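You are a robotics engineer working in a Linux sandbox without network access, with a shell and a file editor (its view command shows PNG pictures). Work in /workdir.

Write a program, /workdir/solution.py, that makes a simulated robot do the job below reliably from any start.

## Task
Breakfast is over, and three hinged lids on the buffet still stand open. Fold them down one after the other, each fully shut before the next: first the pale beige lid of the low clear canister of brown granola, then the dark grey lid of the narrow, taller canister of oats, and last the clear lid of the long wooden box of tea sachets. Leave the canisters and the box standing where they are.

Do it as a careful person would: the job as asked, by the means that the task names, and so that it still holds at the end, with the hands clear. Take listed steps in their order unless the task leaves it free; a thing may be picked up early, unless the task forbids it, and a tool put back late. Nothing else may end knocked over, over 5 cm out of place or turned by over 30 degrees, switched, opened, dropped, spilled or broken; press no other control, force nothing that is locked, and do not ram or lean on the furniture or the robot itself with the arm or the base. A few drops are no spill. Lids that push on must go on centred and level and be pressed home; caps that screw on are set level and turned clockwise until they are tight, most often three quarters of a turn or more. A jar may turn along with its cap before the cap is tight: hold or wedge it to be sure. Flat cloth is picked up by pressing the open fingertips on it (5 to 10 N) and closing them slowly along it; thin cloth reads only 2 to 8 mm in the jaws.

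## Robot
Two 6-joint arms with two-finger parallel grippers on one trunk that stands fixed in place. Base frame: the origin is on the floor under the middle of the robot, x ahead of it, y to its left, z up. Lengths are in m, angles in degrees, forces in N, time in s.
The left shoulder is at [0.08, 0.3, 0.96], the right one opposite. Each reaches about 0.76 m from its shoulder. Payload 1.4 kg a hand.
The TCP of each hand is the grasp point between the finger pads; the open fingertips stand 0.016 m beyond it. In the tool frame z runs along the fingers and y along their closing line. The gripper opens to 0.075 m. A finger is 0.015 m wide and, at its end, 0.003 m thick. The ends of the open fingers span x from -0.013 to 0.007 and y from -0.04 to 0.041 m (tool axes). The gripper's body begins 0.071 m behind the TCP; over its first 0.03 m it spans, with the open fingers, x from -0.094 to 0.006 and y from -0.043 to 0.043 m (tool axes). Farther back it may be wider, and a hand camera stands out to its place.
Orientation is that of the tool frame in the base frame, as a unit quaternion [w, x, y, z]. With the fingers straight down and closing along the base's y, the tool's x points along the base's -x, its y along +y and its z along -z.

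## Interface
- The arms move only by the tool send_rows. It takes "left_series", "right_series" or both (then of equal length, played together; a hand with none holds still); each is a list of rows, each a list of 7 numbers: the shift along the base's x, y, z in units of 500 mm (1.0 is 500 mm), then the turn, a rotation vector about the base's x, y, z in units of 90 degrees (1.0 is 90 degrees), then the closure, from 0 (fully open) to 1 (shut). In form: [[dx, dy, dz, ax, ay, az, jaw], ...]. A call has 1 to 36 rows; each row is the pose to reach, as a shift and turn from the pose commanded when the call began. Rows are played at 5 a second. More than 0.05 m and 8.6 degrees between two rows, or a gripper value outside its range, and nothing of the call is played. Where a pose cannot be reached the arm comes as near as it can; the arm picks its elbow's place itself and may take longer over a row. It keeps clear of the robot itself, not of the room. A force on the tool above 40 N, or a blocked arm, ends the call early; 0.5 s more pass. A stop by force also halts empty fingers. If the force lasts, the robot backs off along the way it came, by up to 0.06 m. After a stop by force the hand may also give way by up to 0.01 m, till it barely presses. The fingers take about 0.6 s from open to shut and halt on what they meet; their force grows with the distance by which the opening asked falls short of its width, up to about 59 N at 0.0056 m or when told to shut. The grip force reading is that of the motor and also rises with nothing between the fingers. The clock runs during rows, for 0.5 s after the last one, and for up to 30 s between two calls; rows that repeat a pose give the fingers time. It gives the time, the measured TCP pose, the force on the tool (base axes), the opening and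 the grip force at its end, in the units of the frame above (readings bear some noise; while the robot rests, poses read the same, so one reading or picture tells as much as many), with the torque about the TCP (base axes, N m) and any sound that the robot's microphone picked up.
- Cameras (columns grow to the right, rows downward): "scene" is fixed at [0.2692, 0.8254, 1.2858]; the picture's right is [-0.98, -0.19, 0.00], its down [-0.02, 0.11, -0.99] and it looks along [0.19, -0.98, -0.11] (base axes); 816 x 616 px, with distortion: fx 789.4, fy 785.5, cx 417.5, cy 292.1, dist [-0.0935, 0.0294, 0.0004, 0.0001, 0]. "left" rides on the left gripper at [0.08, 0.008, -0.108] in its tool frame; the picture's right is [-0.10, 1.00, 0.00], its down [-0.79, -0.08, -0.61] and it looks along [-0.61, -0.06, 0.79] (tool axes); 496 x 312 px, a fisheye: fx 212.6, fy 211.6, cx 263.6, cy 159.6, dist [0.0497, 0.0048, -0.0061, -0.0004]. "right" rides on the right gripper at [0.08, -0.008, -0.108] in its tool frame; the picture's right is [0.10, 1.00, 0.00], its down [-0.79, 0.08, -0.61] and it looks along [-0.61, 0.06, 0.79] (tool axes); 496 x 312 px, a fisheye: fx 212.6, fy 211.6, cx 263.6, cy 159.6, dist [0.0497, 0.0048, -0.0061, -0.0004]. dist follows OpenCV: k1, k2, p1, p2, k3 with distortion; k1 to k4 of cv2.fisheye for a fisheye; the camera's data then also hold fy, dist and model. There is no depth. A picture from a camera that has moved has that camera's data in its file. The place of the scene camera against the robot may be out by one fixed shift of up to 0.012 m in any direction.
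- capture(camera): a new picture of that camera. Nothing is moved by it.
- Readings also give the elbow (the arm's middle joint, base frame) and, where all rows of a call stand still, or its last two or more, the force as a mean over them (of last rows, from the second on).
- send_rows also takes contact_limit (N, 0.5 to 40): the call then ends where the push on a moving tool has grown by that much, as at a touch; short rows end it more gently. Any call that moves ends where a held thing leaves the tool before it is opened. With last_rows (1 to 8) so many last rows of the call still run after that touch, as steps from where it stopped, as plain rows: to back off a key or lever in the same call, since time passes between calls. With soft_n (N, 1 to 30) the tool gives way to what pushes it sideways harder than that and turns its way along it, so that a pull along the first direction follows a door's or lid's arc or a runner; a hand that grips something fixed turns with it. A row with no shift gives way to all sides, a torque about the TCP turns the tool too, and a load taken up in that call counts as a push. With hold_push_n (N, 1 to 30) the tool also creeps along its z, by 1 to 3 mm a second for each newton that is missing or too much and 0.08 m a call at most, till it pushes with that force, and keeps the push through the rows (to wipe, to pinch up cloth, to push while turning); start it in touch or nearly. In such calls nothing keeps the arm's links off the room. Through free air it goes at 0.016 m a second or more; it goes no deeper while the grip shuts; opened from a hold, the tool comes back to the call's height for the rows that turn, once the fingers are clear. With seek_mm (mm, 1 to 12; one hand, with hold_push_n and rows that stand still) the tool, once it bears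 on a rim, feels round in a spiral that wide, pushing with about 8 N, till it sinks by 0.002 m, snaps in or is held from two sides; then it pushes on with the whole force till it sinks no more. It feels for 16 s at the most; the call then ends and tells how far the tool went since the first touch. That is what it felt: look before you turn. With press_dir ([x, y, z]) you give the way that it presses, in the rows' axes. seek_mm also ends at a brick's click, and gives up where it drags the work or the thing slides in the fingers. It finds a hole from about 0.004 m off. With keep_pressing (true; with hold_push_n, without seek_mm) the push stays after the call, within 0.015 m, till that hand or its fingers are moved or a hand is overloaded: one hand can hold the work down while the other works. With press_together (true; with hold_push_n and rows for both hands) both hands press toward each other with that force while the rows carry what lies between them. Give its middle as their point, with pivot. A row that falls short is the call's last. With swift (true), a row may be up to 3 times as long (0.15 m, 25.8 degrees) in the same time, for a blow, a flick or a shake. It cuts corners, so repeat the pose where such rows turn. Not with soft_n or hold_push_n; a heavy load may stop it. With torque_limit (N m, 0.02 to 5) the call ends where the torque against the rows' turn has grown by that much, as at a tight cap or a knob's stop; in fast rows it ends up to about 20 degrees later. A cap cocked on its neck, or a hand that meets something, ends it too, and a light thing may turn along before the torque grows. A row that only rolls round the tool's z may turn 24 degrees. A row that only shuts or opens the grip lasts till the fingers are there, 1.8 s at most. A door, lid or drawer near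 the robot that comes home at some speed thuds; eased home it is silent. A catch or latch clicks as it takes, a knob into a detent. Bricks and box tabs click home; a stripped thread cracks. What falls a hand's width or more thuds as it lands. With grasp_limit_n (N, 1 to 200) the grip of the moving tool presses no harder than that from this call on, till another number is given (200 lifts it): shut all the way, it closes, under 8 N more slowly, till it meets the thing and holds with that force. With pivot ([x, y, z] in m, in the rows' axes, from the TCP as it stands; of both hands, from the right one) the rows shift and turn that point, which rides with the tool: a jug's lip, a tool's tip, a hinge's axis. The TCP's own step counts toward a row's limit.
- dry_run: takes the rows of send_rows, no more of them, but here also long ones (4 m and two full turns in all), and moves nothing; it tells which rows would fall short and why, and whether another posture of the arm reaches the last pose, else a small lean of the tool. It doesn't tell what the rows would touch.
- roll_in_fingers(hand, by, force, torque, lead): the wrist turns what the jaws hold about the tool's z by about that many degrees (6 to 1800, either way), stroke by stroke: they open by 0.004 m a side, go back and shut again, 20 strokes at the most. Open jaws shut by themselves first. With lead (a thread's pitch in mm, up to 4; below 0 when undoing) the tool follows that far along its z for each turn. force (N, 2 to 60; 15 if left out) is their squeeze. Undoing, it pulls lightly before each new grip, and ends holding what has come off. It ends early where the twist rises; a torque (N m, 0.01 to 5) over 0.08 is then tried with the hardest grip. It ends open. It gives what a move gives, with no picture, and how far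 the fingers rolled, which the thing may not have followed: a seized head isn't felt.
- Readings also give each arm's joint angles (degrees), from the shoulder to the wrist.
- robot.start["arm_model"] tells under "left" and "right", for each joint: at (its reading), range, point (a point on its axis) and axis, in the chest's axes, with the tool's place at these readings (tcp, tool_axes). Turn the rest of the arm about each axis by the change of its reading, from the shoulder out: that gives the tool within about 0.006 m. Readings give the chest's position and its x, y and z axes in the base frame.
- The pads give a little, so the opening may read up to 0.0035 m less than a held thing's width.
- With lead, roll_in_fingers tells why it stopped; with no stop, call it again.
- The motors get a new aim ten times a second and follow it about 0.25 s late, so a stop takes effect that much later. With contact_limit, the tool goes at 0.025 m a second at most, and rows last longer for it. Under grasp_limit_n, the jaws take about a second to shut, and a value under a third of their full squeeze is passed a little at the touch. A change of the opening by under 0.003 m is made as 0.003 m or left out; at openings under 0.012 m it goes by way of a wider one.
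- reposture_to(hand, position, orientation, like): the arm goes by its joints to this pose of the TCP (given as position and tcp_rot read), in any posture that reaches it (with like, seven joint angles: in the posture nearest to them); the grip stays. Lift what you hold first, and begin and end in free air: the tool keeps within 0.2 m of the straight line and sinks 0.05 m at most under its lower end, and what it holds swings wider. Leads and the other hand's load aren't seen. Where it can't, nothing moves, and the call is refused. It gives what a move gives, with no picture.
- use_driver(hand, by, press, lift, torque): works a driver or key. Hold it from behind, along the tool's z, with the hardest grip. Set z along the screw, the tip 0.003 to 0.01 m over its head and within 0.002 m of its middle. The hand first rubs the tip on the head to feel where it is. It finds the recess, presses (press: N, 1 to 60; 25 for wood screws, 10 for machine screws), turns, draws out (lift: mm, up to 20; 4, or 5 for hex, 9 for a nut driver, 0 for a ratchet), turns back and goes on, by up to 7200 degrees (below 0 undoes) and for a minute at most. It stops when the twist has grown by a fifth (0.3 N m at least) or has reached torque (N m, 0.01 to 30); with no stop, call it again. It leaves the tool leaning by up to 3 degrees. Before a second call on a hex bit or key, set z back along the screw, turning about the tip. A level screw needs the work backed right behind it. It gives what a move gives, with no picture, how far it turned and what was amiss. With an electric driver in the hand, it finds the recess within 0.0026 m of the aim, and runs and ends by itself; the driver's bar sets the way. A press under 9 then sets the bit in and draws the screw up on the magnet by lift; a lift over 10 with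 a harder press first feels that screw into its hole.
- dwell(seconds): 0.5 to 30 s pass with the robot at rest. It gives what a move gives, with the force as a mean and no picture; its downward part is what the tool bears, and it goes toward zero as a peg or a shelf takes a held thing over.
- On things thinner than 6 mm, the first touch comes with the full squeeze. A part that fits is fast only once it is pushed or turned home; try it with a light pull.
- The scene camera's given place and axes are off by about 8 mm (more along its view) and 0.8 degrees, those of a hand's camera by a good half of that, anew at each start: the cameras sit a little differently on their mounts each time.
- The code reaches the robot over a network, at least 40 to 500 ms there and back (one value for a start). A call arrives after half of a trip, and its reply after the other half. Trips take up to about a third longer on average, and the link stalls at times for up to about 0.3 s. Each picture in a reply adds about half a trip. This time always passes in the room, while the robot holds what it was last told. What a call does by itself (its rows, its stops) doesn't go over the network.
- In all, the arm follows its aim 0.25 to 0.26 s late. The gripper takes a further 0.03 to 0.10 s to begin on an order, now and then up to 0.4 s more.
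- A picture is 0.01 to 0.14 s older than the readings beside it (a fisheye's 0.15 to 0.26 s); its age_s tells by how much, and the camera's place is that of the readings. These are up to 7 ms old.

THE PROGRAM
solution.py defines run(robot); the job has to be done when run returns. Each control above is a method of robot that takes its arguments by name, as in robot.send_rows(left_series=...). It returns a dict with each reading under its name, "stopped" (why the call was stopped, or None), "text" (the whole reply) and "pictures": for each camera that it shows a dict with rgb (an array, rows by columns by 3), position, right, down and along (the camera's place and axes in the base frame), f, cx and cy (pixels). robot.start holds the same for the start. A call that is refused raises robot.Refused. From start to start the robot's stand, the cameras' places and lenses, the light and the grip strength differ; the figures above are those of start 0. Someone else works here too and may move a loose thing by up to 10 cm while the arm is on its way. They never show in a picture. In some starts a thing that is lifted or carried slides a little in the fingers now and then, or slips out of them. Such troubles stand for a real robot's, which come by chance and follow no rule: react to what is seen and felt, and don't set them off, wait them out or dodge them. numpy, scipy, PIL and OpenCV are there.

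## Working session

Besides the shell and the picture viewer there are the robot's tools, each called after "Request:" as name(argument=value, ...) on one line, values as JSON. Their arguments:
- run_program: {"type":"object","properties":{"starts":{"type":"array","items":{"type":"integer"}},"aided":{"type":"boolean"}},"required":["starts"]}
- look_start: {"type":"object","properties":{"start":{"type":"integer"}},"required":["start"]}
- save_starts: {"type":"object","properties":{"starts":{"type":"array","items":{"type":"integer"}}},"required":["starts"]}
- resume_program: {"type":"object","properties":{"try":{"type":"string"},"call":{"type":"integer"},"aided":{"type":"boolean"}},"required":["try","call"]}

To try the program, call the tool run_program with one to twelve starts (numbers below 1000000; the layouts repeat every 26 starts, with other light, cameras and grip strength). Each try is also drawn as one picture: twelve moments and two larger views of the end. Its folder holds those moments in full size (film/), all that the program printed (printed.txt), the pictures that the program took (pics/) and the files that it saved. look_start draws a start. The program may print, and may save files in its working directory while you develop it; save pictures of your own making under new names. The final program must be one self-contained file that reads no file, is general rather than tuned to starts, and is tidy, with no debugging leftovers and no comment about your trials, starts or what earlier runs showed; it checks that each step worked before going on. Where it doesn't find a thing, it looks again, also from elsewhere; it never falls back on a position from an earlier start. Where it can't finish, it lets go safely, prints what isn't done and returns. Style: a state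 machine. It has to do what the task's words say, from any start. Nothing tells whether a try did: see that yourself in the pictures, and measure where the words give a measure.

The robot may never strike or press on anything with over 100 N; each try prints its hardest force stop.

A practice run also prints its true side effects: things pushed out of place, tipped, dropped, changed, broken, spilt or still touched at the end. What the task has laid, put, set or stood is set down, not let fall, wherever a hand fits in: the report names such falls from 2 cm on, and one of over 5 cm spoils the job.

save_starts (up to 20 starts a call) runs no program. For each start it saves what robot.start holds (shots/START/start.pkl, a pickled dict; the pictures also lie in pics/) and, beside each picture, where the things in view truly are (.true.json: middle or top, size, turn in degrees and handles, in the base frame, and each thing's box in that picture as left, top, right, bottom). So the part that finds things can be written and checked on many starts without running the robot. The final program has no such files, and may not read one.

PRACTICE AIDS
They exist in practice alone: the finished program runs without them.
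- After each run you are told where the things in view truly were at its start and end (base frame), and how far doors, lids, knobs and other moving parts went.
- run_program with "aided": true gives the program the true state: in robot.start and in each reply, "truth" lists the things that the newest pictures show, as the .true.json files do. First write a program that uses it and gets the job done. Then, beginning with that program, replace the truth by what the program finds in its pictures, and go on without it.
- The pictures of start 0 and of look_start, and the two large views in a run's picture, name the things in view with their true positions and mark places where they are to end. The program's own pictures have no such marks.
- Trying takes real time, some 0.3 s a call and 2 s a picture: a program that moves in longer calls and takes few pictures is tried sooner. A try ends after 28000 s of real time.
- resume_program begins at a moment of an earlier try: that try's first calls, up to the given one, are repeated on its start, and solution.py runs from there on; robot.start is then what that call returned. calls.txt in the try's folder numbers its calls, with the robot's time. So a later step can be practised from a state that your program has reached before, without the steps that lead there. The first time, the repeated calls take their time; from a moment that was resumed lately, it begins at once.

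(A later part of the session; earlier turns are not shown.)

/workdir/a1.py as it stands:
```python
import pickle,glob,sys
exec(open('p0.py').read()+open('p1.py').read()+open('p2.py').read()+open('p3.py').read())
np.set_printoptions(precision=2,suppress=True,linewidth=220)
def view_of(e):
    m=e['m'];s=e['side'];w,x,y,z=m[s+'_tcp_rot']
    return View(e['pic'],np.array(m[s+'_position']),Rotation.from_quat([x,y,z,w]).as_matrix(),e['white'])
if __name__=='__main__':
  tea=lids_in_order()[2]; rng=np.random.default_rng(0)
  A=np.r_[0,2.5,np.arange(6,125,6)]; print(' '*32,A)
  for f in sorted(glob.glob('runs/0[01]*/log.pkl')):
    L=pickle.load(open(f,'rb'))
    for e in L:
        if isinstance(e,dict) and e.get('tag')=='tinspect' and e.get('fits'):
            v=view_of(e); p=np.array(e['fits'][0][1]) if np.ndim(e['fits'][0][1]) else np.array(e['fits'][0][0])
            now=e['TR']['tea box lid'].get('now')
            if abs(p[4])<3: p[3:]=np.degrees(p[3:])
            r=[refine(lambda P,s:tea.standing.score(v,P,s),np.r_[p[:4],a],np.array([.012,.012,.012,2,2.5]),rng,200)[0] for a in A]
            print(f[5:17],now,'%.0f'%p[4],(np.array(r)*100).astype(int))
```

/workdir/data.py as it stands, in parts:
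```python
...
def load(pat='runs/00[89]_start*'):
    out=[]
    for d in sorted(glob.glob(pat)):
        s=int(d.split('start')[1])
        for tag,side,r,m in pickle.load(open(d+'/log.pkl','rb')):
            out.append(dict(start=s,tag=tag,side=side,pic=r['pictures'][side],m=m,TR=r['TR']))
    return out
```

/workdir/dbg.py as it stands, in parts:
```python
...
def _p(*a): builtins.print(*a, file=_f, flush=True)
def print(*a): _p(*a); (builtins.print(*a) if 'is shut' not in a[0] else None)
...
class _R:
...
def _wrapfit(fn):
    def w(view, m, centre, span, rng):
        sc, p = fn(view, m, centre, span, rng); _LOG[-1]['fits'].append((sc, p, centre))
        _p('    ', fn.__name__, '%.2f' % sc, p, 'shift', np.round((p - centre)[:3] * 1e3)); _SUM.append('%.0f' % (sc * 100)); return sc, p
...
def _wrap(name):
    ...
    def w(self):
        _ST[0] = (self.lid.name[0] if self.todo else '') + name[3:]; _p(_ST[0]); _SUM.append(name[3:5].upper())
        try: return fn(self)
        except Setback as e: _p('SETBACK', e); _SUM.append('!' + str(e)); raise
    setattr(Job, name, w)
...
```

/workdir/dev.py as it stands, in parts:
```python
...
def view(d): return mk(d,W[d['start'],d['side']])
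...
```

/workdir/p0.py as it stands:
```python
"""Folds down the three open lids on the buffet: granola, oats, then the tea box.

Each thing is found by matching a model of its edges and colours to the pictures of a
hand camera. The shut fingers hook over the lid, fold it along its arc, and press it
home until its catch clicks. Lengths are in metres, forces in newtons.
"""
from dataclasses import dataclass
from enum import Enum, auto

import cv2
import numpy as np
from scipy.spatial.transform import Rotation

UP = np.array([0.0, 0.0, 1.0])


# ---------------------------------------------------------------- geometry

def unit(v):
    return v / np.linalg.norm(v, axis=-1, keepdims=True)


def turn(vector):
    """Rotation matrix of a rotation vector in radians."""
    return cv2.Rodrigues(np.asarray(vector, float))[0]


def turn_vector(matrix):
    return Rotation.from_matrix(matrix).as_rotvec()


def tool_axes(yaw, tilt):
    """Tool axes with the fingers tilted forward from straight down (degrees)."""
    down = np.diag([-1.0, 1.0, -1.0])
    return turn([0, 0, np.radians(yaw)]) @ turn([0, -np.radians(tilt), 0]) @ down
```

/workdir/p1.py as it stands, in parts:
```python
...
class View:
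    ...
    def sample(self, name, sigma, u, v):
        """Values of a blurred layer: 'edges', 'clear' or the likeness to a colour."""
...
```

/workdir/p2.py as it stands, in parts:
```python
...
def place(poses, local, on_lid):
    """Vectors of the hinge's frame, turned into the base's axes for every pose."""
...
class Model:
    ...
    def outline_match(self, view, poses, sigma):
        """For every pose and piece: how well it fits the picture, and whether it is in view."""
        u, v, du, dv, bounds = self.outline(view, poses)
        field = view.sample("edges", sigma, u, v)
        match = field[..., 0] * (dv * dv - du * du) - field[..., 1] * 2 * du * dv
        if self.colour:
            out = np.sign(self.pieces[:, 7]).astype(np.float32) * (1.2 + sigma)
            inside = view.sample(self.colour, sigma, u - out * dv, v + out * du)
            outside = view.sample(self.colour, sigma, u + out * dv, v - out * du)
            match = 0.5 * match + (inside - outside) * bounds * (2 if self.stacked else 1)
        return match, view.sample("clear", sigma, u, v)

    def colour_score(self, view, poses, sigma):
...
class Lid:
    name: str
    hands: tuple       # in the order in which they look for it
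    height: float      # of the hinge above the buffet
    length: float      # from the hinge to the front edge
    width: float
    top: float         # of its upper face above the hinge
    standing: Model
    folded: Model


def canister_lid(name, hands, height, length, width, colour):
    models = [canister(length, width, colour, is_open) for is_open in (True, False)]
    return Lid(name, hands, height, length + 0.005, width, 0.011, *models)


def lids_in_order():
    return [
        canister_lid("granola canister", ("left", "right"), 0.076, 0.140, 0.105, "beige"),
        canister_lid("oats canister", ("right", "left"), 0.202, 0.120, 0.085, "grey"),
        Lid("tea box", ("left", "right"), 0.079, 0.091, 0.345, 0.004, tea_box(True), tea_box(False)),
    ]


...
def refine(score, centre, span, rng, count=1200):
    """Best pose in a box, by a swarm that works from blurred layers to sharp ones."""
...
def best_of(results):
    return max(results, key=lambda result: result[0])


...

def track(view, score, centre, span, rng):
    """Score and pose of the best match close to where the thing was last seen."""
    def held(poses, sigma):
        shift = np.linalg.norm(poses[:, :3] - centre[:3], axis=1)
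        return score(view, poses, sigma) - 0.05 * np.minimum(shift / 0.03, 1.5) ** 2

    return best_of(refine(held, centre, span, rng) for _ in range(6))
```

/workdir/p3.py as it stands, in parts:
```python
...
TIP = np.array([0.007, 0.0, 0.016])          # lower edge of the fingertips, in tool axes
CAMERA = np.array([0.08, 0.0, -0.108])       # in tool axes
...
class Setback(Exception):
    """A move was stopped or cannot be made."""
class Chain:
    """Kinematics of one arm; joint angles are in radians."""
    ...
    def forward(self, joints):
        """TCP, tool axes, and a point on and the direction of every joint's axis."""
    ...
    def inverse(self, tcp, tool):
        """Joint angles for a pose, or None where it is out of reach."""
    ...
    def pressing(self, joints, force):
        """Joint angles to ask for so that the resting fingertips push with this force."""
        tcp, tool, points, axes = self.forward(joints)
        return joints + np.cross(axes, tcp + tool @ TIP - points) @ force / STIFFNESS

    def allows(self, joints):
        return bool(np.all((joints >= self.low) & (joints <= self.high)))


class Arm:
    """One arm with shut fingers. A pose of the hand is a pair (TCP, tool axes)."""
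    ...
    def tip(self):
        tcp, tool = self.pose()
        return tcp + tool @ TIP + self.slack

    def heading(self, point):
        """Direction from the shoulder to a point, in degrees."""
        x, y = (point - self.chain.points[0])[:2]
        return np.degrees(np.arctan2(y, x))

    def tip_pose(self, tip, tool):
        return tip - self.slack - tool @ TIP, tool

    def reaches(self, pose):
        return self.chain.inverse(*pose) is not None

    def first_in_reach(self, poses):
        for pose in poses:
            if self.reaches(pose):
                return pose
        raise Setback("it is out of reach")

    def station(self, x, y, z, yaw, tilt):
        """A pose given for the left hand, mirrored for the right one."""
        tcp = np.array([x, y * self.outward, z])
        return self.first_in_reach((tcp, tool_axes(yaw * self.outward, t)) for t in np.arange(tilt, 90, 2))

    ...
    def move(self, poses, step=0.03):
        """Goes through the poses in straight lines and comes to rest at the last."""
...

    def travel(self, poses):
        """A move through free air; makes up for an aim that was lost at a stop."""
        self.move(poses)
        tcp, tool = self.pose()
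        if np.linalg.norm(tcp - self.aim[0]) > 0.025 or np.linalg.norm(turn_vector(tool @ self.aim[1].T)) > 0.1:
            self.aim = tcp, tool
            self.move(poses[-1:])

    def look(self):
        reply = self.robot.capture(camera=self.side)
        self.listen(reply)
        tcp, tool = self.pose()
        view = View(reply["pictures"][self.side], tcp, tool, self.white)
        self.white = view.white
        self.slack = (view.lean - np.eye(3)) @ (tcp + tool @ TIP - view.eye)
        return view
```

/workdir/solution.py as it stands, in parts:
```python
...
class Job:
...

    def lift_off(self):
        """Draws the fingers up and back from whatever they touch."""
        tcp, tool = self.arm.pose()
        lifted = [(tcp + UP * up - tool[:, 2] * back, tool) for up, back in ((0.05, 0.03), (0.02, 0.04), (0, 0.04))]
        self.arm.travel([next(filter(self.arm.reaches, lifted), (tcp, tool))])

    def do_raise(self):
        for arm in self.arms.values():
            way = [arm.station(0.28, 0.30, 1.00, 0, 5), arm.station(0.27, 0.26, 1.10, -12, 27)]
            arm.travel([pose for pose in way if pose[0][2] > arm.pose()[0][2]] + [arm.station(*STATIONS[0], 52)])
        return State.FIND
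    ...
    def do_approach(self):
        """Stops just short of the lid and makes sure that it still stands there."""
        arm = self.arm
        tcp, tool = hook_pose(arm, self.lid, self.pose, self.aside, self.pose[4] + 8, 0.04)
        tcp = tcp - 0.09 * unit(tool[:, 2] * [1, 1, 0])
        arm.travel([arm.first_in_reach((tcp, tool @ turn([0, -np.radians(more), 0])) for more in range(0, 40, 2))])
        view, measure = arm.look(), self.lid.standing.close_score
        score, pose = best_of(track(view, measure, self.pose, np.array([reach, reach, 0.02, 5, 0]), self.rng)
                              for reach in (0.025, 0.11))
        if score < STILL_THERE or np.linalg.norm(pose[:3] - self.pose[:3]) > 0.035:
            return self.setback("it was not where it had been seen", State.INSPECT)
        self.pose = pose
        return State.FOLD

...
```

```bash
cd /workdir && cat > a2.py <<'EOF'
from a1 import *
st=pickle.load(open('shots/1/start.pkl','rb'))
for side,q,Fs in (('right',[26,23,58,48,90,0],(26,28)),('right',[34,24,56,54,89,0],(28,30)),('left',[29,28,67,61,90,0],(30,))):
    c=Chain(st,side); q=np.radians(q)
    for F in Fs: print(side,F,np.degrees(c.pressing(q,-UP*F)-q), np.linalg.norm(c.forward(c.pressing(q,-UP*F))[0]-c.forward(q)[0]))
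c=Chain(st,'left')
for tilt in (62,56,50,44):
  for x in (0.68,0.70):
    t=tool_axes(-10,tilt); q=c.inverse(np.array([x,0.19,0.983])-t@TIP,t)
    if q is None: print(tilt,x,None); continue
    for F in (22,24,30):
      for inc in (0,0.2): 
        f=(-UP+inc*np.array([1,-.17,0]))*F; a=c.pressing(q,f); print(tilt,x,F,inc,np.degrees(q).round(),np.degrees(a-q).round(1),np.linalg.norm(c.forward(a)[0]-c.forward(q)[0]).round(3), c.allows(a))
print(np.degrees(c.low),np.degrees(c.high))
EOF
OMP_NUM_THREADS=1 python3 a2.py; grep -n -B6 blocked runs/010_start1/out.txt | cut -c1-220
```

```text
right 26 [ 0.    9.36  7.44 24.89 -0.   -0.  ] 0.18456896685831808
right 28 [ 0.   10.08  8.02 26.8  -0.   -0.  ] 0.19617747041344785
right 28 [ 0.    9.77  7.62 23.89  0.35 -0.1 ] 0.17618447441210755
right 30 [ 0.   10.47  8.16 25.59  0.38 -0.11] 0.18636892502399977
left 30 [ 0.    9.26  6.6   9.92  0.   -0.  ] 0.11841876614252932
62 0.68 22 0 [10. 36. 73.  9. 90.  0.] [ 0.   9.6  7.1 25.5 -0.  -0. ] 0.234 True
62 0.68 22 0.2 [10. 36. 73.  9. 90.  0.] [-0.   9.7  6.5 21.3  0.  -0. ] 0.217 True
62 0.68 24 0 [10. 36. 73.  9. 90.  0.] [ 0.  10.5  7.8 27.8 -0.  -0. ] 0.252 True
62 0.68 24 0.2 [10. 36. 73.  9. 90.  0.] [-0.  10.6  7.1 23.2  0.  -0. ] 0.235 True
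62 0.68 30 0 [10. 36. 73.  9. 90.  0.] [ 0.  13.1  9.7 34.8 -0.  -0. ] 0.305 True
62 0.68 30 0.2 [10. 36. 73.  9. 90.  0.] [-0.  13.2  8.9 29.   0.  -0. ] 0.285 True
62 0.7 22 0 [10. 42. 64. 12. 90. -0.] [ 0.   9.9  7.2 25.5  0.  -0. ] 0.239 True
62 0.7 22 0.2 [10. 42. 64. 12. 90. -0.] [-0.  10.   6.6 21.3  0.1 -0. ] 0.223 True
62 0.7 24 0 [10. 42. 64. 12. 90. -0.] [ 0.  10.8  7.8 27.8  0.  -0. ] 0.258 True
62 0.7 24 0.2 [10. 42. 64. 12. 90. -0.] [-0.  10.9  7.2 23.2  0.1 -0. ] 0.241 True
62 0.7 30 0 [10. 42. 64. 12. 90. -0.] [ 0.  13.5  9.8 34.8  0.1 -0. ] 0.311 True
62 0.7 30 0.2 [10. 42. 64. 12. 90. -0.] [-0.  13.6  9.  29.   0.1 -0. ] 0.292 True
56 0.68 22 0 [10. 41. 60. 22. 90.  0.] [ 0.   9.6  6.9 23.2 -0.  -0. ] 0.216 True
56 0.68 22 0.2 [10. 41. 60. 22. 90.  0.] [-0.   9.7  6.3 18.4  0.  -0. ] 0.2 True
56 0.68 24 0 [10. 41. 60. 22. 90.  0.] [ 0.  10.5  7.5 25.3 -0.  -0. ] 0.234 True
56 0.68 24 0.2 [10. 41. 60. 22. 90.  0.] [-0.  10.6  6.9 20.1  0.  -0. ] 0.216 True
56 0.68 30 0 [10. 41. 60. 22. 90.  0.] [ 0.  13.1  9.4 31.6 -0.  -0. ] 0.282 True
56 0.68 30 0.2 [10. 41. 60. 22. 90.  0.] [-0.  13.2  8.6 25.2  0.  -0. ] 0.263 True
56 0.7 22 0 [10. 48. 49. 27. 90. -0.] [ 0.   9.9  6.8 23.2  0.  -0. ] 0.221 True
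56 0.7 22 0.2 [10. 48. 49. 27. 90. -0.] [-0.  10.   6.3 18.4  0.1 -0. ] 0.205 True
56 0.7 24 0 [10. 48. 49. 27. 90. -0.] [ 0.  10.8  7.5 25.3  0.  -0. ] 0.238 True
56 0.7 24 0.2 [10. 48. 49. 27. 90. -0.] [-0.  10.9  6.9 20.1  0.1 -0. ] 0.221 True
56 0.7 30 0 [10. 48. 49. 27. 90. -0.] [ 0.  13.5  9.3 31.6  0.1 -0. ] 0.287 True
56 0.7 30 0.2 [10. 48. 49. 27. 90. -0.] [-0.  13.6  8.7 25.2  0.1 -0. ] 0.269 True
50 0.68 22 0 [10. 49. 42. 39. 90.  0.] [ 0.   9.6  6.5 20.6 -0.  -0. ] 0.197 True
50 0.68 22 0.2 [10. 49. 42. 39. 90.  0.] [-0.   9.7  6.  15.4  0.  -0. ] 0.181 True
50 0.68 24 0 [10. 49. 42. 39. 90.  0.] [ 0.  10.5  7.  22.5 -0.  -0. ] 0.212 True
50 0.68 24 0.2 [10. 49. 42. 39. 90.  0.] [-0.  10.6  6.5 16.8  0.  -0. ] 0.196 True
50 0.68 30 0 [10. 49. 42. 39. 90.  0.] [ 0.  13.1  8.8 28.1 -0.  -0. ] 0.257 True
50 0.68 30 0.2 [10. 49. 42. 39. 90.  0.] [-0.  13.2  8.2 21.   0.  -0. ] 0.238 True
50 0.7 None
44 0.68 None
44 0.7 None
[-146.  -86.   24.  -86.    4. -116.] [171. 116. 173.  86. 176. 116.]
100-    l t 126.3 cmd [0.654 0.198 0.888] tilt 44 err [ 47.  -7. 101.] tip [0.711 0.189 0.976] F [-0.56, 0.07, 8.92] None [] gran=-0.0 oats=-0.0 tea =2.1
101-    l t 127.9 cmd [0.641 0.2   0.869] tilt 40 err [ 60. -10. 118.] tip [0.712 0.189 0.974] F [2.03, 0.15, 11.48] None [] gran=-0.0 oats=-0.0 tea =2.0
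102-    l t 129.6 cmd [0.628 0.203 0.852] tilt 36 err [ 73. -12. 135.] tip [0.711 0.189 0.973] F [-1.4, 0.57, 11.72] None [] gran=-0.0 oats=-0.0 tea =1.9
103-    l t 131.2 cmd [0.614 0.205 0.835] tilt 32 err [ 87. -14. 151.] tip [0.711 0.189 0.972] F [0.02, 0.11, 14.51] None [] gran=-0.0 oats=-0.0 tea =1.8
104-    l t 132.8 cmd [0.599 0.208 0.819] tilt 28 err [101. -16. 163.] tip [0.711 0.19  0.968] F [1.54, -0.27, 16.89] None [] gran=-0.0 oats=-0.0 tea =1.7
105-    l t 134.5 cmd [0.584 0.21  0.805] tilt 24 err [116. -19. 176.] tip [0.71  0.19  0.967] F [-0.02, 0.13, 18.21] None [] gran=-0.0 oats=-0.0 tea =1.6
106:    l t 136.6 cmd [0.568 0.213 0.791] tilt 20 err [139. -23. 208.] tip [0.718 0.189 0.986] F [-0.2, -0.07, 19.37] stopped in row 5 (left hand): the arm was blocked (hand on something outside); the commanded pose is n
107:SETBACK a move ended early (stopped in row 5 (left hand): the arm was blocked (hand on something outside); the commanded pose is now the measured one)
--
124-    l t 157.1 cmd [0.697 0.186 1.065] tilt 60 err [-0. -0. 14.] tip [0.707 0.185 1.066] F [-3.13, 0.33, -1.06] None [] gran=-0.0 oats=-0.0 tea =-0.0
125-    lean [-2.2  0.4  0. ] slack [0. 0. 0.]
126-     track 0.64 [ 0.763  0.073  0.978 -2.612 -0.055] shift [-1.  2.  1.]
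127-twithdraw
128-    l t 162.6 cmd [0.28 0.23 1.22] tilt 52 err [ 1. -1. 12.] tip [0.289 0.227 1.217] F [0.56, 1.32, -1.71] None [] gran=-0.0 oats=-0.0 tea =-0.0
129-The lid of the tea box is shut.
130:SUM RA FI 137 IN 126 AP 85 85 FO CH 81 PR CH 93 WI FI 89 IN 86 AP 78 78 FO CH 85 PR CH 76 WI FI 67 IN 95 AP 67 68 FO CH 73 PR !a move ended early (stopped in row 5 (left hand): the arm was blocked (hand on something 
```

```bash
cd /workdir && cp p2.py p2_old.py && python3 - <<'EOF'
s=open('p2.py').read()
s=s.replace('''        return match, view.sample("clear", sigma, u, v)
''','''        normal = place(poses, UP[None], True)[:, 0]
        facing = np.abs((normal * unit(poses[:, :3] - view.eye)).sum(1, keepdims=True))
        telling = np.where(self.pieces[:, 6] > 0, np.minimum(facing / 0.2, 1), 1)    # not a lid seen edge-on
        return match, view.sample("clear", sigma, u, v) * telling
''')
open('p2.py','w').write(s)
EOF
sed -i "s/e.get('tag')=='tinspect'/e.get('tag') in ('tinspect','tcheck')/; s/print(f\[5:17\],now/print(f[5:17],e['tag'][1],now/" a1.py && OMP_NUM_THREADS=1 timeout 570 python3 a1.py
```

```text
                                 [  0.    2.5   6.   12.   18.   24.   30.   36.   42.   48.   54.   60.   66.   72.   78.   84.   90.   96.  102.  108.  114.  120. ]
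010_start1/l i 65.0 63 [88 87 84 85 82 81 79 74 78 81 82 95 94 90 82 75 80 77 80 81 81 81]
010_start1/l c 11.2 12 [65 64 63 59 54 54 55 55 54 56 52 55 56 54 54 56 58 58 59 57 53 51]
010_start1/l i -0.0 27 [95 95 91 90 81 81 77 76 79 79 79 77 78 77 77 77 74 73 75 75 76 76]
010_start1/l c -0.0 -3 [14 14 13 11 11 10 11  9 12 10  8 11 11 11 11 11 13 13 13 13 12 14]
010_start21/ i 65.0 64 [89 88 88 88 84 83 81 81 80 84 86 95 95 90 83 82 82 82 82 84 84 84]
010_start21/ c 2.6 141 [65 65 65 62 58 55 56 56 57 53 54 53 53 52 54 55 55 56 56 55 54 51]
010_start21/ c -0.0 1 [60 61 59 57 53 52 51 53 52 48 49 48 46 47 48 49 48 50 50 45 43 42]
010_start3/l i 65.0 63 [86 85 82 83 80 80 79 79 75 78 80 91 92 85 78 76 74 77 77 77 79 79]
010_start3/l c 5.4 5 [82 85 85 81 71 69 67 71 69 67 68 67 69 70 70 69 71 70 70 68 68 67]
010_start3/l c -0.0 4 [17 16 16 19 19 22 22 22 24 25 25 23 15 16 16 15 13 16 17 16 15 15]
011_start21/ i 65.0 63 [89 88 88 89 84 84 83 82 80 83 86 96 96 90 82 83 83 83 82 83 83 84]
011_start21/ c 2.6 127 [27 27 28 30 31 30 31 30 29 28 29 26 27 26 24 23 22 23 24 23 26 25]
011_start21/ i 2.6 30 [94 94 93 90 85 81 80 79 78 80 82 81 84 84 83 82 83 84 85 86 85 85]
011_start21/ c 2.6 150 [60 60 60 59 55 54 54 53 56 55 53 52 54 53 51 54 55 55 54 52 52 51]
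011_start21/ i 2.6 31 [95 96 95 92 89 83 83 82 82 82 84 85 85 85 84 86 85 85 85 86 86 87]
011_start21/ c 2.6 153 [34 34 33 33 35 34 35 34 33 31 30 30 30 30 30 31 30 30 30 29 30 29]
011_start21/ i 2.6 31 [95 95 94 92 88 82 81 82 81 82 83 85 86 86 84 84 84 84 83 85 86 87]
011_start21/ c 2.6 146 [100  99  96  94  86  83  81  85  87  83  85  83  83  85  84  85  85  83  83  83  82  84]
011_start21/ i 2.6 31 [96 96 95 91 86 83 82 81 80 81 83 84 86 86 84 83 83 83 86 85 86 86]
011_start21/ c 2.6 139 [43 44 44 45 42 42 43 39 40 39 39 40 39 39 39 39 38 39 38 38 37 37]
011_start21/ i 2.6 30 [96 96 95 91 86 83 82 81 80 81 84 82 85 86 84 83 84 84 85 85 86 86]
011_start21/ c 2.6 150 [83 83 80 79 71 71 70 71 73 71 69 70 74 73 73 74 74 72 73 73 72 72]
011_start21/ i 2.6 30 [97 97 96 92 87 83 82 81 81 80 83 84 85 85 82 83 84 84 86 85 86 86]
011_start21/ c 2.6 153 [94 94 90 87 79 78 77 78 80 76 78 78 78 79 78 79 80 78 78 79 78 77]
```

```bash
cd /workdir && cp p3.py p3_old.py && cp p4.py p4_old.py && python3 - <<'EOF'
s=open('p3.py').read()
a=s.index('    def travel(self, poses):'); b=s.index('    def look(self):')
s=s[:a]+'''    def lift_off(self):
        """Draws the fingers up and back; the second move makes up for an aim lost at a stop."""
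        tcp, tool = self.pose()
        lifted = [(tcp + UP * up - tool[:, 2] * back, tool) for up, back in ((0.05, 0.03), (0.02, 0.04), (0, 0.04))]
        clear = next(filter(self.reaches, lifted), (tcp, tool))
        self.move([clear])
        self.aim = self.pose()
        self.move([clear])

'''+s[b:]
open('p3.py','w').write(s)
s=open('p2.py').read()
s=s.replace('''    standing: Model
    folded: Model
''','''    sighted: float     # least score for a match from afar
    standing: Model
    folded: Model
''')
s=s.replace('''def canister_lid(name, hands, height, length, width, colour):''','''def canister_lid(name, hands, height, length, width, colour, sighted):''')
s=s.replace("width, 0.011, *models)","width, 0.011, sighted, *models)")
s=s.replace('0.105, "beige")','0.105, "beige", 0.70)').replace('0.085, "grey")','0.085, "grey", 0.64)')
s=s.replace("0.345, 0.004, tea_box","0.345, 0.004, 0.58, tea_box")
open('p2.py','w').write(s)
EOF
cat > p4.py <<'EOF'
# ---------------------------------------------------------------- where the hand goes

def lid_axes(pose, angle):
    """Directions from the hinge to the front edge, along the hinge, and out of the upper face."""
    axes = turn([0, 0, np.radians(pose[3])]) @ turn([0, np.radians(angle), 0])
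    return -axes[:, 0], axes[:, 1], axes[:, 2]


def lid_point(lid, pose, angle, out, aside):
    """A point on the lid's upper face with the lid at this angle."""
    front, hinge, normal = lid_axes(pose, angle)
    return pose[:3] + out * front + aside * hinge + lid.top * normal


def ahead(tool):
    """The level direction in which the fingers point."""
    return unit(tool[:, 2] * [1, 1, 0])


def viewpoint(arm, lid, pose, aside):
    """A pose from which the camera looks down on the whole thing, just past the fingers."""
    target = lid_point(lid, pose, 0, 0.045, aside / 2) + UP * (0.45 * lid.length - 0.025)
    yaw = arm.heading(target)

    def looking(distance, dip):
        tool = tool_axes(yaw, 90 - dip - 17)
        return target - distance * tool_axes(yaw, 90 - dip)[:, 2] - tool @ CAMERA, tool

    return arm.first_in_reach(looking(distance, dip) for distance in (0.34, 0.40) for dip in range(34, 10, -2))


def hook_pose(arm, lid, pose, aside, angle, lift=0.0):
    """The fingers lie over the edge of a steep lid, and their tips on the face of a flat one."""
    steep = np.interp(angle, [12, 45], [0, 1])
    edge = lid_point(lid, pose, angle, lid.length + 0.005 * steep, aside) + UP * lift
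    front, _, normal = lid_axes(pose, angle)
    overlap = 0.024 + 0.008 * steep

    def tilted(tilt):
        tool = tool_axes(arm.heading(edge), tilt)
        over = np.clip(0.5 + tool[:, 2] @ normal / 0.3, 0, 1)
        return arm.tip_pose(edge + overlap * (over * tool[:, 2] - (1 - over) * front), tool)

    return arm.first_in_reach(tilted(tilt) for tilt in range(12, 110, 2))


def hover_pose(arm, spot, tool):
    return arm.tip_pose(spot + UP * 0.035 - tool[:, 2] * 0.045, tool)


def push(tool, force):
    """A downward force that slants a little away from the robot, which spares the wrist."""
    return force * (0.2 * ahead(tool) - UP)


def press_tool(arm, spot):
    """The steepest tool axes that let the hand hover over the spot, feel for it and press it."""
    for tilt in range(16, 80, 2):
        tool = tool_axes(arm.heading(spot), tilt)
        joints = arm.chain.inverse(*arm.tip_pose(spot, tool))
        beyond = arm.tip_pose(spot + ahead(tool) * 0.012 + UP * 0.025, tool)
        if (joints is not None and arm.chain.allows(arm.chain.pressing(joints, push(tool, HARDEST_PRESS)))
                and arm.reaches(beyond) and arm.reaches(hover_pose(arm, spot, tool))):
            return tool
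    raise Setback("it cannot be pressed from here")


def place_along_hinge(arm, lid, pose, neighbours):
    """How far from the middle of a wide lid to work, so that the camera passes its neighbours."""
    def room(aside):
        spot = lid_point(lid, pose, 0, lid.length - INSET, aside)
        camera = spot + tool_axes(arm.heading(spot), 55) @ (CAMERA - TIP)
        gaps = [0.07]
        for other, at in neighbours:
            front, hinge, _ = lid_axes(at, 0)
            offset = camera - lid_point(other, at, 0, other.length / 2, 0)
            gaps.append(max(abs(offset @ front) - other.length / 2 - 0.02,
                            abs(offset @ hinge) - other.width / 2, offset[2]))
        return min(gaps) - 0.1 * abs(aside)

    return max(np.linspace(-1, 1, 9) * max(lid.width / 2 - 0.06, 0), key=room)


# ---------------------------------------------------------------- the job

BUFFET_TOP = 0.90       # the search covers 0.06 m more and less
INSET = 0.022           # from a lid's front edge to where it is first pressed
HARDEST_PRESS = 30
MOST_YIELD = 40         # degrees by which the soft joints may give way in all, in a press
FOLDED = 20             # degrees; a lid below this lies on its catch or nearly
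SURE = 0.70             # least score from a viewpoint
STILL_THERE = 0.42      # least score of a part seen from close by
LYING = 0.55            # least score of a folded lid under the hand
MOST_SETBACKS = 8       # for each lid
STATIONS = ((0.28, 0.23, 1.22, -18), (0.28, 0.30, 1.25, -34),
            (0.30, 0.14, 1.25, -6), (0.28, 0.28, 1.22, 10))


class State(Enum):
    RAISE = auto()
    FIND = auto()
    INSPECT = auto()
    APPROACH = auto()
    FOLD = auto()
    CHECK = auto()
    PRESS = auto()
    WITHDRAW = auto()
    RECOVER = auto()
    GIVE_UP = auto()
    DONE = auto()


class Job:
    """The state machine. Each state is the method of its name and returns the next state."""

    def __init__(self, robot):
        self.arms = {side: Arm(robot, side) for side in ("left", "right")}
        self.rng = np.random.default_rng(0)
        self.todo = lids_in_order()
        self.shut = []
        self.trouble = None
        self.begin_lid()

    @property
    def lid(self):
        return self.todo[0]

    def begin_lid(self):
        self.arm = None
        self.pose = None
        self.aside, self.inset = 0.0, INSET
        self.way_back = []
        self.touched = self.latched = False
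        self.looks = self.setbacks = self.full_presses = 0
        for arm in self.arms.values():
            arm.clicked = False

    def run(self):
        state = State.RAISE
        while state is not State.DONE:
            try:
                state = getattr(self, "do_" + state.name.lower())()
            except Setback as setback:
                state = self.setback(str(setback), State.RECOVER)

    def setback(self, trouble, state):
        self.trouble = trouble
        self.setbacks += 1
        return state if self.setbacks <= MOST_SETBACKS else State.GIVE_UP

    def rest(self):
        """Takes the working hand back to its place above the buffet's edge."""
        if self.arm:
            self.arm.move(self.way_back + [self.arm.station(*STATIONS[0], 52)])
        self.way_back = []

    def spot(self):
        return lid_point(self.lid, self.pose, 0, self.lid.length - self.inset, self.aside)

    def sight(self, match, centre, span):
        """Score and pose of the thing in a new picture; a lid that was worked on may lie folded."""
        view = self.arm.look()
        kinds = [(self.lid.standing, 80, 42)] + [(self.lid.folded, 9, 12)] * self.touched
        return best_of(match(view, model, np.r_[centre, angle], np.r_[span, spread], self.rng)
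                       for model, angle, spread in kinds)

    def do_raise(self):
        for arm in self.arms.values():
            way = [arm.station(0.28, 0.30, 1.00, 0, 5), arm.station(0.27, 0.26, 1.10, -12, 27)]
            arm.move([pose for pose in way if pose[0][2] > arm.pose()[0][2]] + [arm.station(*STATIONS[0], 52)])
        return State.FIND

    def do_find(self):
        """Searches the whole buffet, from another station or with the other hand each time."""
        lid = self.lid
        if self.looks >= 3 * len(STATIONS):
            self.trouble = "it was not found"
            return State.GIVE_UP
        lap, index = divmod(self.looks, len(STATIONS))
        self.looks += 1
        arm = self.arms[lid.hands[lap % 2]]
        if arm is not self.arm or self.way_back:
            self.rest()
            self.arm = arm
        hinge = BUFFET_TOP + lid.height
        elevation = np.degrees(np.arctan2(hinge + lid.length + 0.015 - STATIONS[index][2], 0.42))
        arm.move([arm.station(*STATIONS[index], 63 + elevation)])
        score, self.pose = self.sight(search, [0.65, 0, hinge, 0], [0.25, 0.45, 0.06, 20])
        return State.INSPECT if score > lid.sighted else State.FIND

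    def do_inspect(self):
        """Measures the thing's place and its lid's angle from a good viewpoint."""
        arm, lid = self.arm, self.lid
        self.aside = place_along_hinge(arm, lid, self.pose, self.shut)
        try:
            self.way_back = [viewpoint(arm, lid, self.pose, self.aside)]
        except Setback:
            return State.FIND
        arm.move(self.way_back)
        score, pose = self.sight(search, self.pose[:4], [0.12, 0.12, 0.03, 12])
        if score < SURE:
            return State.FIND
        moved = np.linalg.norm(pose[:3] - self.pose[:3])
        self.pose = pose
        if moved > 0.06:
            return self.setback("it was not where it had been seen", State.INSPECT)
        if pose[4] > FOLDED:
            return State.APPROACH
        return State.CHECK if arm.clicked else State.FOLD

    def do_approach(self):
        """Stops just short of the lid and makes sure that it still stands there."""
        arm = self.arm
        tcp, tool = hook_pose(arm, self.lid, self.pose, self.aside, self.pose[4] + 8, 0.04)
        tcp = tcp - 0.09 * ahead(tool)
        arm.move([arm.first_in_reach((tcp, tool @ turn([0, -np.radians(more), 0])) for more in range(0, 40, 2))])
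        view, measure = arm.look(), self.lid.standing.close_score
        score, pose = best_of(track(view, measure, self.pose, np.array([reach, reach, 0.02, 5, 0]), self.rng)
                              for reach in (0.025, 0.11))
        if score < STILL_THERE or np.linalg.norm(pose[:3] - self.pose[:3]) > 0.035:
            return self.setback("it was not where it had been seen", State.INSPECT)
        self.pose = pose
        return State.FOLD

    def do_fold(self):
        """Hooks the fingers over the lid and leads it down along its arc."""
        arm, angle = self.arm, max(self.pose[4], 45)
        above = hook_pose(arm, self.lid, self.pose, self.aside, angle + 8, 0.04)
        arc = [hook_pose(arm, self.lid, self.pose, self.aside, a) for a in np.linspace(angle + 13, -1, 16)]
        self.touched, arm.clicked = True, False
        arm.move([above])
        arm.move(arc, step=0.01)
        return State.CHECK

    def do_check(self):
        """Hovers over the lid and looks whether it is still open, folded or shut."""
        arm = self.arm
        arm.move([hover_pose(arm, self.spot(), press_tool(arm, self.spot()))])
        score, pose = self.sight(follow, self.pose[:4], [0.035, 0.035, 0.025, 8])
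        if score < LYING or pose[4] > FOLDED:
            return self.setback("its lid did not fold down", State.INSPECT)
        self.pose = pose
        flush = self.full_presses >= 3 and pose[4] < 1.2
        return State.WITHDRAW if (arm.clicked and pose[4] < 6) or flush else State.PRESS

    def set_down(self, spot, tool):
        """Lowers the fingertips onto the spot, and once more where they land beside it."""
        arm = self.arm
        shift, clear = np.zeros(3), UP * (0.016 + self.lid.length * np.sin(np.radians(self.pose[4])))
        for _ in range(3):
            arm.move([arm.tip_pose(spot + shift + up, tool) for up in (clear, -UP * 0.004)], step=0.008)
            miss = (spot - arm.tip()) * [1, 1, 0]
            if np.linalg.norm(miss) < 0.004:
                break
            shift, clear = np.clip(shift + miss, -0.012, 0.012), UP * 0.02

    def do_press(self):
        """Presses harder and harder until the catch clicks, and eases off again."""
        arm, spot = self.arm, self.spot()
        tool = press_tool(arm, spot)
        arm.clicked = slipped = False
        self.set_down(spot, tool)
        touch, joints = arm.aim, arm.joints()
        offset = arm.pose()[0] - arm.chain.forward(joints)[0]
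        for force in range(4, HARDEST_PRESS + 1, 2):
            asked = arm.chain.pressing(joints, push(tool, force))
            too_far = np.degrees(np.abs(asked - joints).sum()) > MOST_YIELD or not arm.chain.allows(asked)
            if arm.clicked or slipped or too_far:
                break
            tcp, axes = arm.chain.forward(asked)[:2]
            arm.move([(tcp + offset, axes)], step=0.01)
            drift = arm.tip() - spot
            slipped = np.linalg.norm(drift[:2]) > 0.022 or drift[2] < -0.018 - 0.0005 * force
        arm.move([touch], step=0.02)
        if arm.clicked:
            return State.CHECK
        self.full_presses += not slipped
        self.inset = np.clip(self.inset + (0.005 if slipped else -0.006), 0.010, 0.032)
        return self.setback("the fingers slipped on its lid" if slipped else "its catch did not click", State.CHECK)

    def do_withdraw(self):
        self.rest()
        print(f"The lid of the {self.lid.name} is shut.")
        self.shut.append((self.todo.pop(0), self.pose))
        self.begin_lid()
        return State.FIND if self.todo else State.DONE

    def do_recover(self):
        if self.arm is None:
            return State.RAISE
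        self.arm.lift_off()
        if self.way_back:
            return State.INSPECT
        self.rest()
        return State.FIND

    def do_give_up(self):
        for step in (self.arm.lift_off, self.rest) if self.arm else ():
            try:
                step()
            except Setback as setback:
                print(f"While drawing the hand back, {setback}.")
        print(f"Stopped at the {self.lid.name}: {self.trouble}.")
        print("Not shut: " + ", ".join(f"the lid of the {lid.name}" for lid in self.todo) + ".")
        return State.DONE


def run(robot):
    Job(robot).run()
EOF
sed -i 's/        self.touched = self.latched = False/        self.touched = False/' p4.py
python3 - <<'EOF'
s=open('/workdir/p2.py').read()
a=s.index('def track(')
s=s[:a]+'''def track(view, model, centre, span, rng, close=False):
    """Score and pose of the best match near to where the thing was last seen."""
    score = model.close_score if close else model.score

    def held(poses, sigma):
        shift = np.linalg.norm(poses[:, :3] - centre[:3], axis=1)
        return score(view, poses, sigma) - 0.05 * np.minimum(shift / 0.03, 1.5) ** 2

    return best_of(refine(held, centre, span, rng) for _ in range(6))


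'''
open('/workdir/p2.py','w').write(s)
s=open('/workdir/p4.py').read()
s=s.replace("self.sight(follow,","self.sight(track,")
s=s.replace('''        view, measure = arm.look(), self.lid.standing.close_score
        score, pose = best_of(track(view, measure, self.pose, np.array([reach, reach, 0.02, 5, 0]), self.rng)
                              for reach in (0.025, 0.11))
''','''        view, spans = arm.look(), np.array([[reach, reach, 0.02, 5, 0] for reach in (0.025, 0.11)])
        score, pose = best_of(track(view, self.lid.standing, self.pose, span, self.rng, close=True) for span in spans)
''')
open('/workdir/p4.py','w').write(s)
s=open('/workdir/dbg.py').read()
s=s.replace("def w(view, m, centre, span, rng):\n        sc, p = fn(view, m, centre, span, rng)","def w(view, m, centre, span, rng, **k):\n        sc, p = fn(view, m, centre, span, rng, **k)")
s=s.replace("_p('SETBACK', e); _SUM.append('!' + str(e))","_p('SETBACK', e); _SUM.append('!' + str(e)[:70])")
open('/workdir/dbg.py','w').write(s)
EOF
cat > over.py <<'EOF'
# overload: ignore the click while pressing the first time
_press = Job.do_press
class _Deaf:
    pass
_listen = Arm.listen
def _op(self):
    heard = []
    Arm.listen = lambda a, r: heard.append(1) if 'heard: click' in r['text'] else None
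    try: st = _press(self)
    finally: Arm.listen = _listen
    self.arm.clicked = bool(heard)
    return st
Job.do_press = _op
EOF
cat p0.py p1.py p2.py p3.py p4.py dbg.py over.py > solution.py && python3 -m pyflakes solution.py 2>/dev/null | head; python3 -c "import solution" ; rm -f out.txt
```

```text
(no output)
```

Request:
run_program(starts=[1,21,2], aided=true)

```text
start 1: the program ran to its end; ended at 174 s after 86 calls; force stops 0; side effects: none; picture: runs/012_start1/film.png
truly, at the start (base frame, m): granola canister lid middle [0.595, 0.08, 1.051], turned to 95.0 degrees (shut 0.0, open 150.0); oats canister lid middle [0.625, -0.06, 1.165], turned to 70.0 degrees (shut 0.0, open 150.0); tea box lid middle [0.742, 0.075, 1.022], turned to 65.0 degrees (shut 0.0, open 100.0); napkin wad middle [0.484, -0.194, 0.983], turned -90.0 degrees; napkin holder middle [0.484, -0.168, 0.97], turned -90.0 degrees; napkin wad middle [0.484, -0.177, 0.98], turned -90.0 degrees; napkin wad middle [0.484, -0.159, 0.977], turned -90.0 degrees; napkin wad middle [0.484, -0.142, 0.974], turned -90.0 degrees; pineapple slice middle [0.559, 0.356, 0.913], turned -93.0 degrees; pineapple slice middle [0.564, 0.346, 0.932], turned 95.0 degrees; pineapple slice middle [0.553, 0.446, 0.951], turned -89.0 degrees; pineapple slice middle [0.555, 0.457, 0.913], turned -88.0 degrees; granola canister middle [0.51, 0.08, 0.938], turned -90.0 degrees; serving board middle [0.603, -0.359, 0.92], turned -90.0 degrees; pineapple slice middle [0.56, 0.458, 0.932], turned -85.0 degrees; pineapple slice middle [0.613, 0.345, 0.913], turned -92.0 degrees
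truly, at the end (base frame, m): granola canister lid middle [0.508, 0.08, 0.981], turned to -0.0 degrees (shut 0.0, open 150.0); oats canister lid middle [0.578, -0.06, 1.107], turned to -0.0 degrees (shut 0.0, open 150.0); tea box lid middle [0.714, 0.075, 0.98], turned to -0.0 degrees (shut 0.0, open 100.0); napkin wad middle [0.484, -0.194, 0.983], turned -90.0 degrees; napkin wad middle [0.484, -0.177, 0.98], turned -90.0 degrees; napkin wad middle [0.484, -0.159, 0.977], turned -90.0 degrees; napkin wad middle [0.484, -0.142, 0.974], turned -90.0 degrees; napkin holder middle [0.484, -0.168, 0.97], turned -90.0 degrees; granola canister middle [0.51, 0.08, 0.938], turned -90.0 degrees; oats canister middle [0.58, -0.06, 1.001], turned -90.0 degrees; pineapple slice middle [0.564, 0.346, 0.932], turned 95.0 degrees; sugar sachet middle [0.629, -0.149, 0.972], turned -89.0 degrees; pineapple slice middle [0.559, 0.356, 0.913], turned -93.0 degrees; sugar sachet middle [0.629, -0.149, 0.967], turned -90.0 degrees; sugar sachet middle [0.629, -0.149, 0.962], turned -89.0 degrees; pineapple slice middle [0.553, 0.446, 0.951], turned -89.0 degrees
truly, parts that move: granola canister lid turns from 0 (shut) to 150 (open) degrees: 95 at the start, -0 to 95 on the way, -0 at the end; oats canister lid turns from 0 (shut) to 150 (open) degrees: 70 at the start, -0 to 70 on the way, -0 at the end; tea box lid turns from 0 (shut) to 100 (open) degrees: 65 at the start, -0 to 65 on the way, -0 at the end
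RA 
FI 138 IN 124 AP 85 85 FO CH 33 74 PR CH 33 83 WI 
FI 90 IN 84 AP 78 78 FO CH 27 85 PR CH 27 82 WI 
FI 65 IN 94 AP 70 70 FO CH 77 87 PR CH 76 90 WI

start 21: the program ran to its end; ended at 172 s after 90 calls; force stops 0; side effects: none; picture: runs/012_start21/film.png
truly, at the start (base frame, m): granola canister lid middle [0.545, 0.13, 1.051], turned to 95.0 degrees (shut 0.0, open 150.0); oats canister lid middle [0.575, -0.01, 1.165], turned to 70.0 degrees (shut 0.0, open 150.0); tea box lid middle [0.692, 0.125, 1.022], turned to 65.0 degrees (shut 0.0, open 100.0); napkin wad middle [0.434, -0.144, 0.983], turned -90.0 degrees; pineapple slice middle [0.509, 0.406, 0.913], turned -93.0 degrees; napkin holder middle [0.434, -0.118, 0.97], turned -90.0 degrees; pineapple slice middle [0.514, 0.396, 0.932], turned 95.0 degrees; napkin wad middle [0.434, -0.127, 0.98], turned -90.0 degrees; granola canister middle [0.46, 0.13, 0.938], turned -90.0 degrees; napkin wad middle [0.434, -0.109, 0.977], turned -90.0 degrees; serving board middle [0.553, -0.309, 0.92], turned -90.0 degrees; napkin wad middle [0.434, -0.092, 0.974], turned -90.0 degrees; cheese slice middle [0.399, -0.541, 0.924], turned 40.0 degrees; cheese slice middle [0.397, -0.543, 0.915], turned -38.0 degrees; cheese slice middle [0.41, -0.546, 0.912], turned -64.0 degrees; pineapple slice middle [0.563, 0.395, 0.913], turned -92.0 degrees
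truly, at the end (base frame, m): granola canister lid middle [0.458, 0.13, 0.981], turned to -0.0 degrees (shut 0.0, open 150.0); oats canister lid middle [0.528, -0.01, 1.107], turned to -0.0 degrees (shut 0.0, open 150.0); tea box lid middle [0.664, 0.125, 0.98], turned to -0.0 degrees (shut 0.0, open 100.0); napkin wad middle [0.434, -0.144, 0.983], turned -90.0 degrees; napkin wad middle [0.434, -0.127, 0.98], turned -90.0 degrees; napkin wad middle [0.434, -0.109, 0.977], turned -90.0 degrees; napkin wad middle [0.434, -0.092, 0.974], turned -90.0 degrees; granola canister middle [0.46, 0.13, 0.938], turned -90.0 degrees; napkin holder middle [0.434, -0.118, 0.97], turned -90.0 degrees; pineapple slice middle [0.514, 0.396, 0.932], turned 95.0 degrees; pineapple slice middle [0.509, 0.406, 0.913], turned -93.0 degrees; pineapple slice middle [0.561, 0.393, 0.951], turned -90.0 degrees; oats canister middle [0.53, -0.01, 1.001], turned -90.0 degrees; sugar sachet middle [0.579, -0.099, 0.972], turned -89.0 degrees; serving board middle [0.553, -0.309, 0.92], turned -90.0 degrees; pineapple slice middle [0.568, 0.394, 0.932], turned 98.0 degrees
truly, parts that move: granola canister lid turns from 0 (shut) to 150 (open) degrees: 95 at the start, -0 to 95 on the way, -0 at the end; oats canister lid turns from 0 (shut) to 150 (open) degrees: 70 at the start, -0 to 70 on the way, -0 at the end; tea box lid turns from 0 (shut) to 100 (open) degrees: 65 at the start, -0 to 65 on the way, -0 at the end
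RA 
FI 130 IN 117 AP 76 76 FO CH 33 70 PR CH 37 85 WI 
FI 89 IN 87 AP 66 66 FO CH 34 87 PR CH 27 84 WI 
FI 68 IN 93 AP 71 71 FO CH 88 102 PR CH 84 102 WI

start 2: the program ran to its end; ended at 211 s after 108 calls; force stops 0; side effects: none; picture: runs/012_start2/film.png
truly, at the start (base frame, m): granola canister lid middle [0.545, 0.13, 1.051], turned to 95.0 degrees (shut 0.0, open 150.0); oats canister lid middle [0.575, -0.01, 1.165], turned to 70.0 degrees (shut 0.0, open 150.0); tea box lid middle [0.692, 0.125, 1.022], turned to 65.0 degrees (shut 0.0, open 100.0); napkin wad middle [0.434, -0.144, 0.983], turned -90.0 degrees; napkin holder middle [0.434, -0.118, 0.97], turned -90.0 degrees; granola canister middle [0.46, 0.13, 0.938], turned -90.0 degrees; pineapple slice middle [0.509, 0.406, 0.913], turned -93.0 degrees; napkin wad middle [0.434, -0.127, 0.98], turned -90.0 degrees; pineapple slice middle [0.514, 0.396, 0.932], turned 95.0 degrees; napkin wad middle [0.434, -0.109, 0.977], turned -90.0 degrees; serving board middle [0.553, -0.309, 0.92], turned -90.0 degrees; napkin wad middle [0.434, -0.092, 0.974], turned -90.0 degrees; cheese slice middle [0.399, -0.541, 0.924], turned 40.0 degrees; cheese slice middle [0.397, -0.543, 0.915], turned -38.0 degrees; cheese slice middle [0.41, -0.546, 0.912], turned -64.0 degrees; cheese slice middle [0.411, -0.55, 0.921], turned 14.0 degrees
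truly, at the end (base frame, m): granola canister lid middle [0.458, 0.13, 0.981], turned to -0.0 degrees (shut 0.0, open 150.0); oats canister lid middle [0.528, -0.01, 1.107], turned to -0.0 degrees (shut 0.0, open 150.0); tea box lid middle [0.664, 0.125, 0.98], turned to -0.0 degrees (shut 0.0, open 100.0); napkin wad middle [0.434, -0.144, 0.983], turned -90.0 degrees; napkin wad middle [0.434, -0.127, 0.98], turned -90.0 degrees; napkin wad middle [0.434, -0.109, 0.977], turned -90.0 degrees; napkin wad middle [0.434, -0.092, 0.974], turned -90.0 degrees; napkin holder middle [0.434, -0.118, 0.97], turned -90.0 degrees; granola canister middle [0.46, 0.13, 0.938], turned -90.0 degrees; oats canister middle [0.53, -0.01, 1.001], turned -90.0 degrees; serving board middle [0.553, -0.309, 0.92], turned -90.0 degrees; pineapple slice middle [0.514, 0.396, 0.932], turned 95.0 degrees; sugar sachet middle [0.579, -0.099, 0.972], turned -89.0 degrees; sugar sachet middle [0.579, -0.099, 0.967], turned -90.0 degrees; sugar sachet middle [0.579, -0.099, 0.962], turned -89.0 degrees; sugar sachet middle [0.579, -0.099, 0.957], turned -89.0 degrees
truly, parts that move: granola canister lid turns from 0 (shut) to 150 (open) degrees: 95 at the start, -0 to 95 on the way, -0 at the end; oats canister lid turns from 0 (shut) to 150 (open) degrees: 70 at the start, -0 to 70 on the way, -0 at the end; tea box lid turns from 0 (shut) to 100 (open) degrees: 65 at the start, -0 to 65 on the way, -0 at the end
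RA 
FI 138 IN 127 AP 83 83 FO CH 38 82 PR CH 32 85 WI 
FI 100 IN 95 AP 77 76 FO CH 32 84 PR CH 29 80 WI 
FI 69 IN 96 AP 67 67 FO CH 84 99 PR CH 87 101 PR CH 85 101 WI
```

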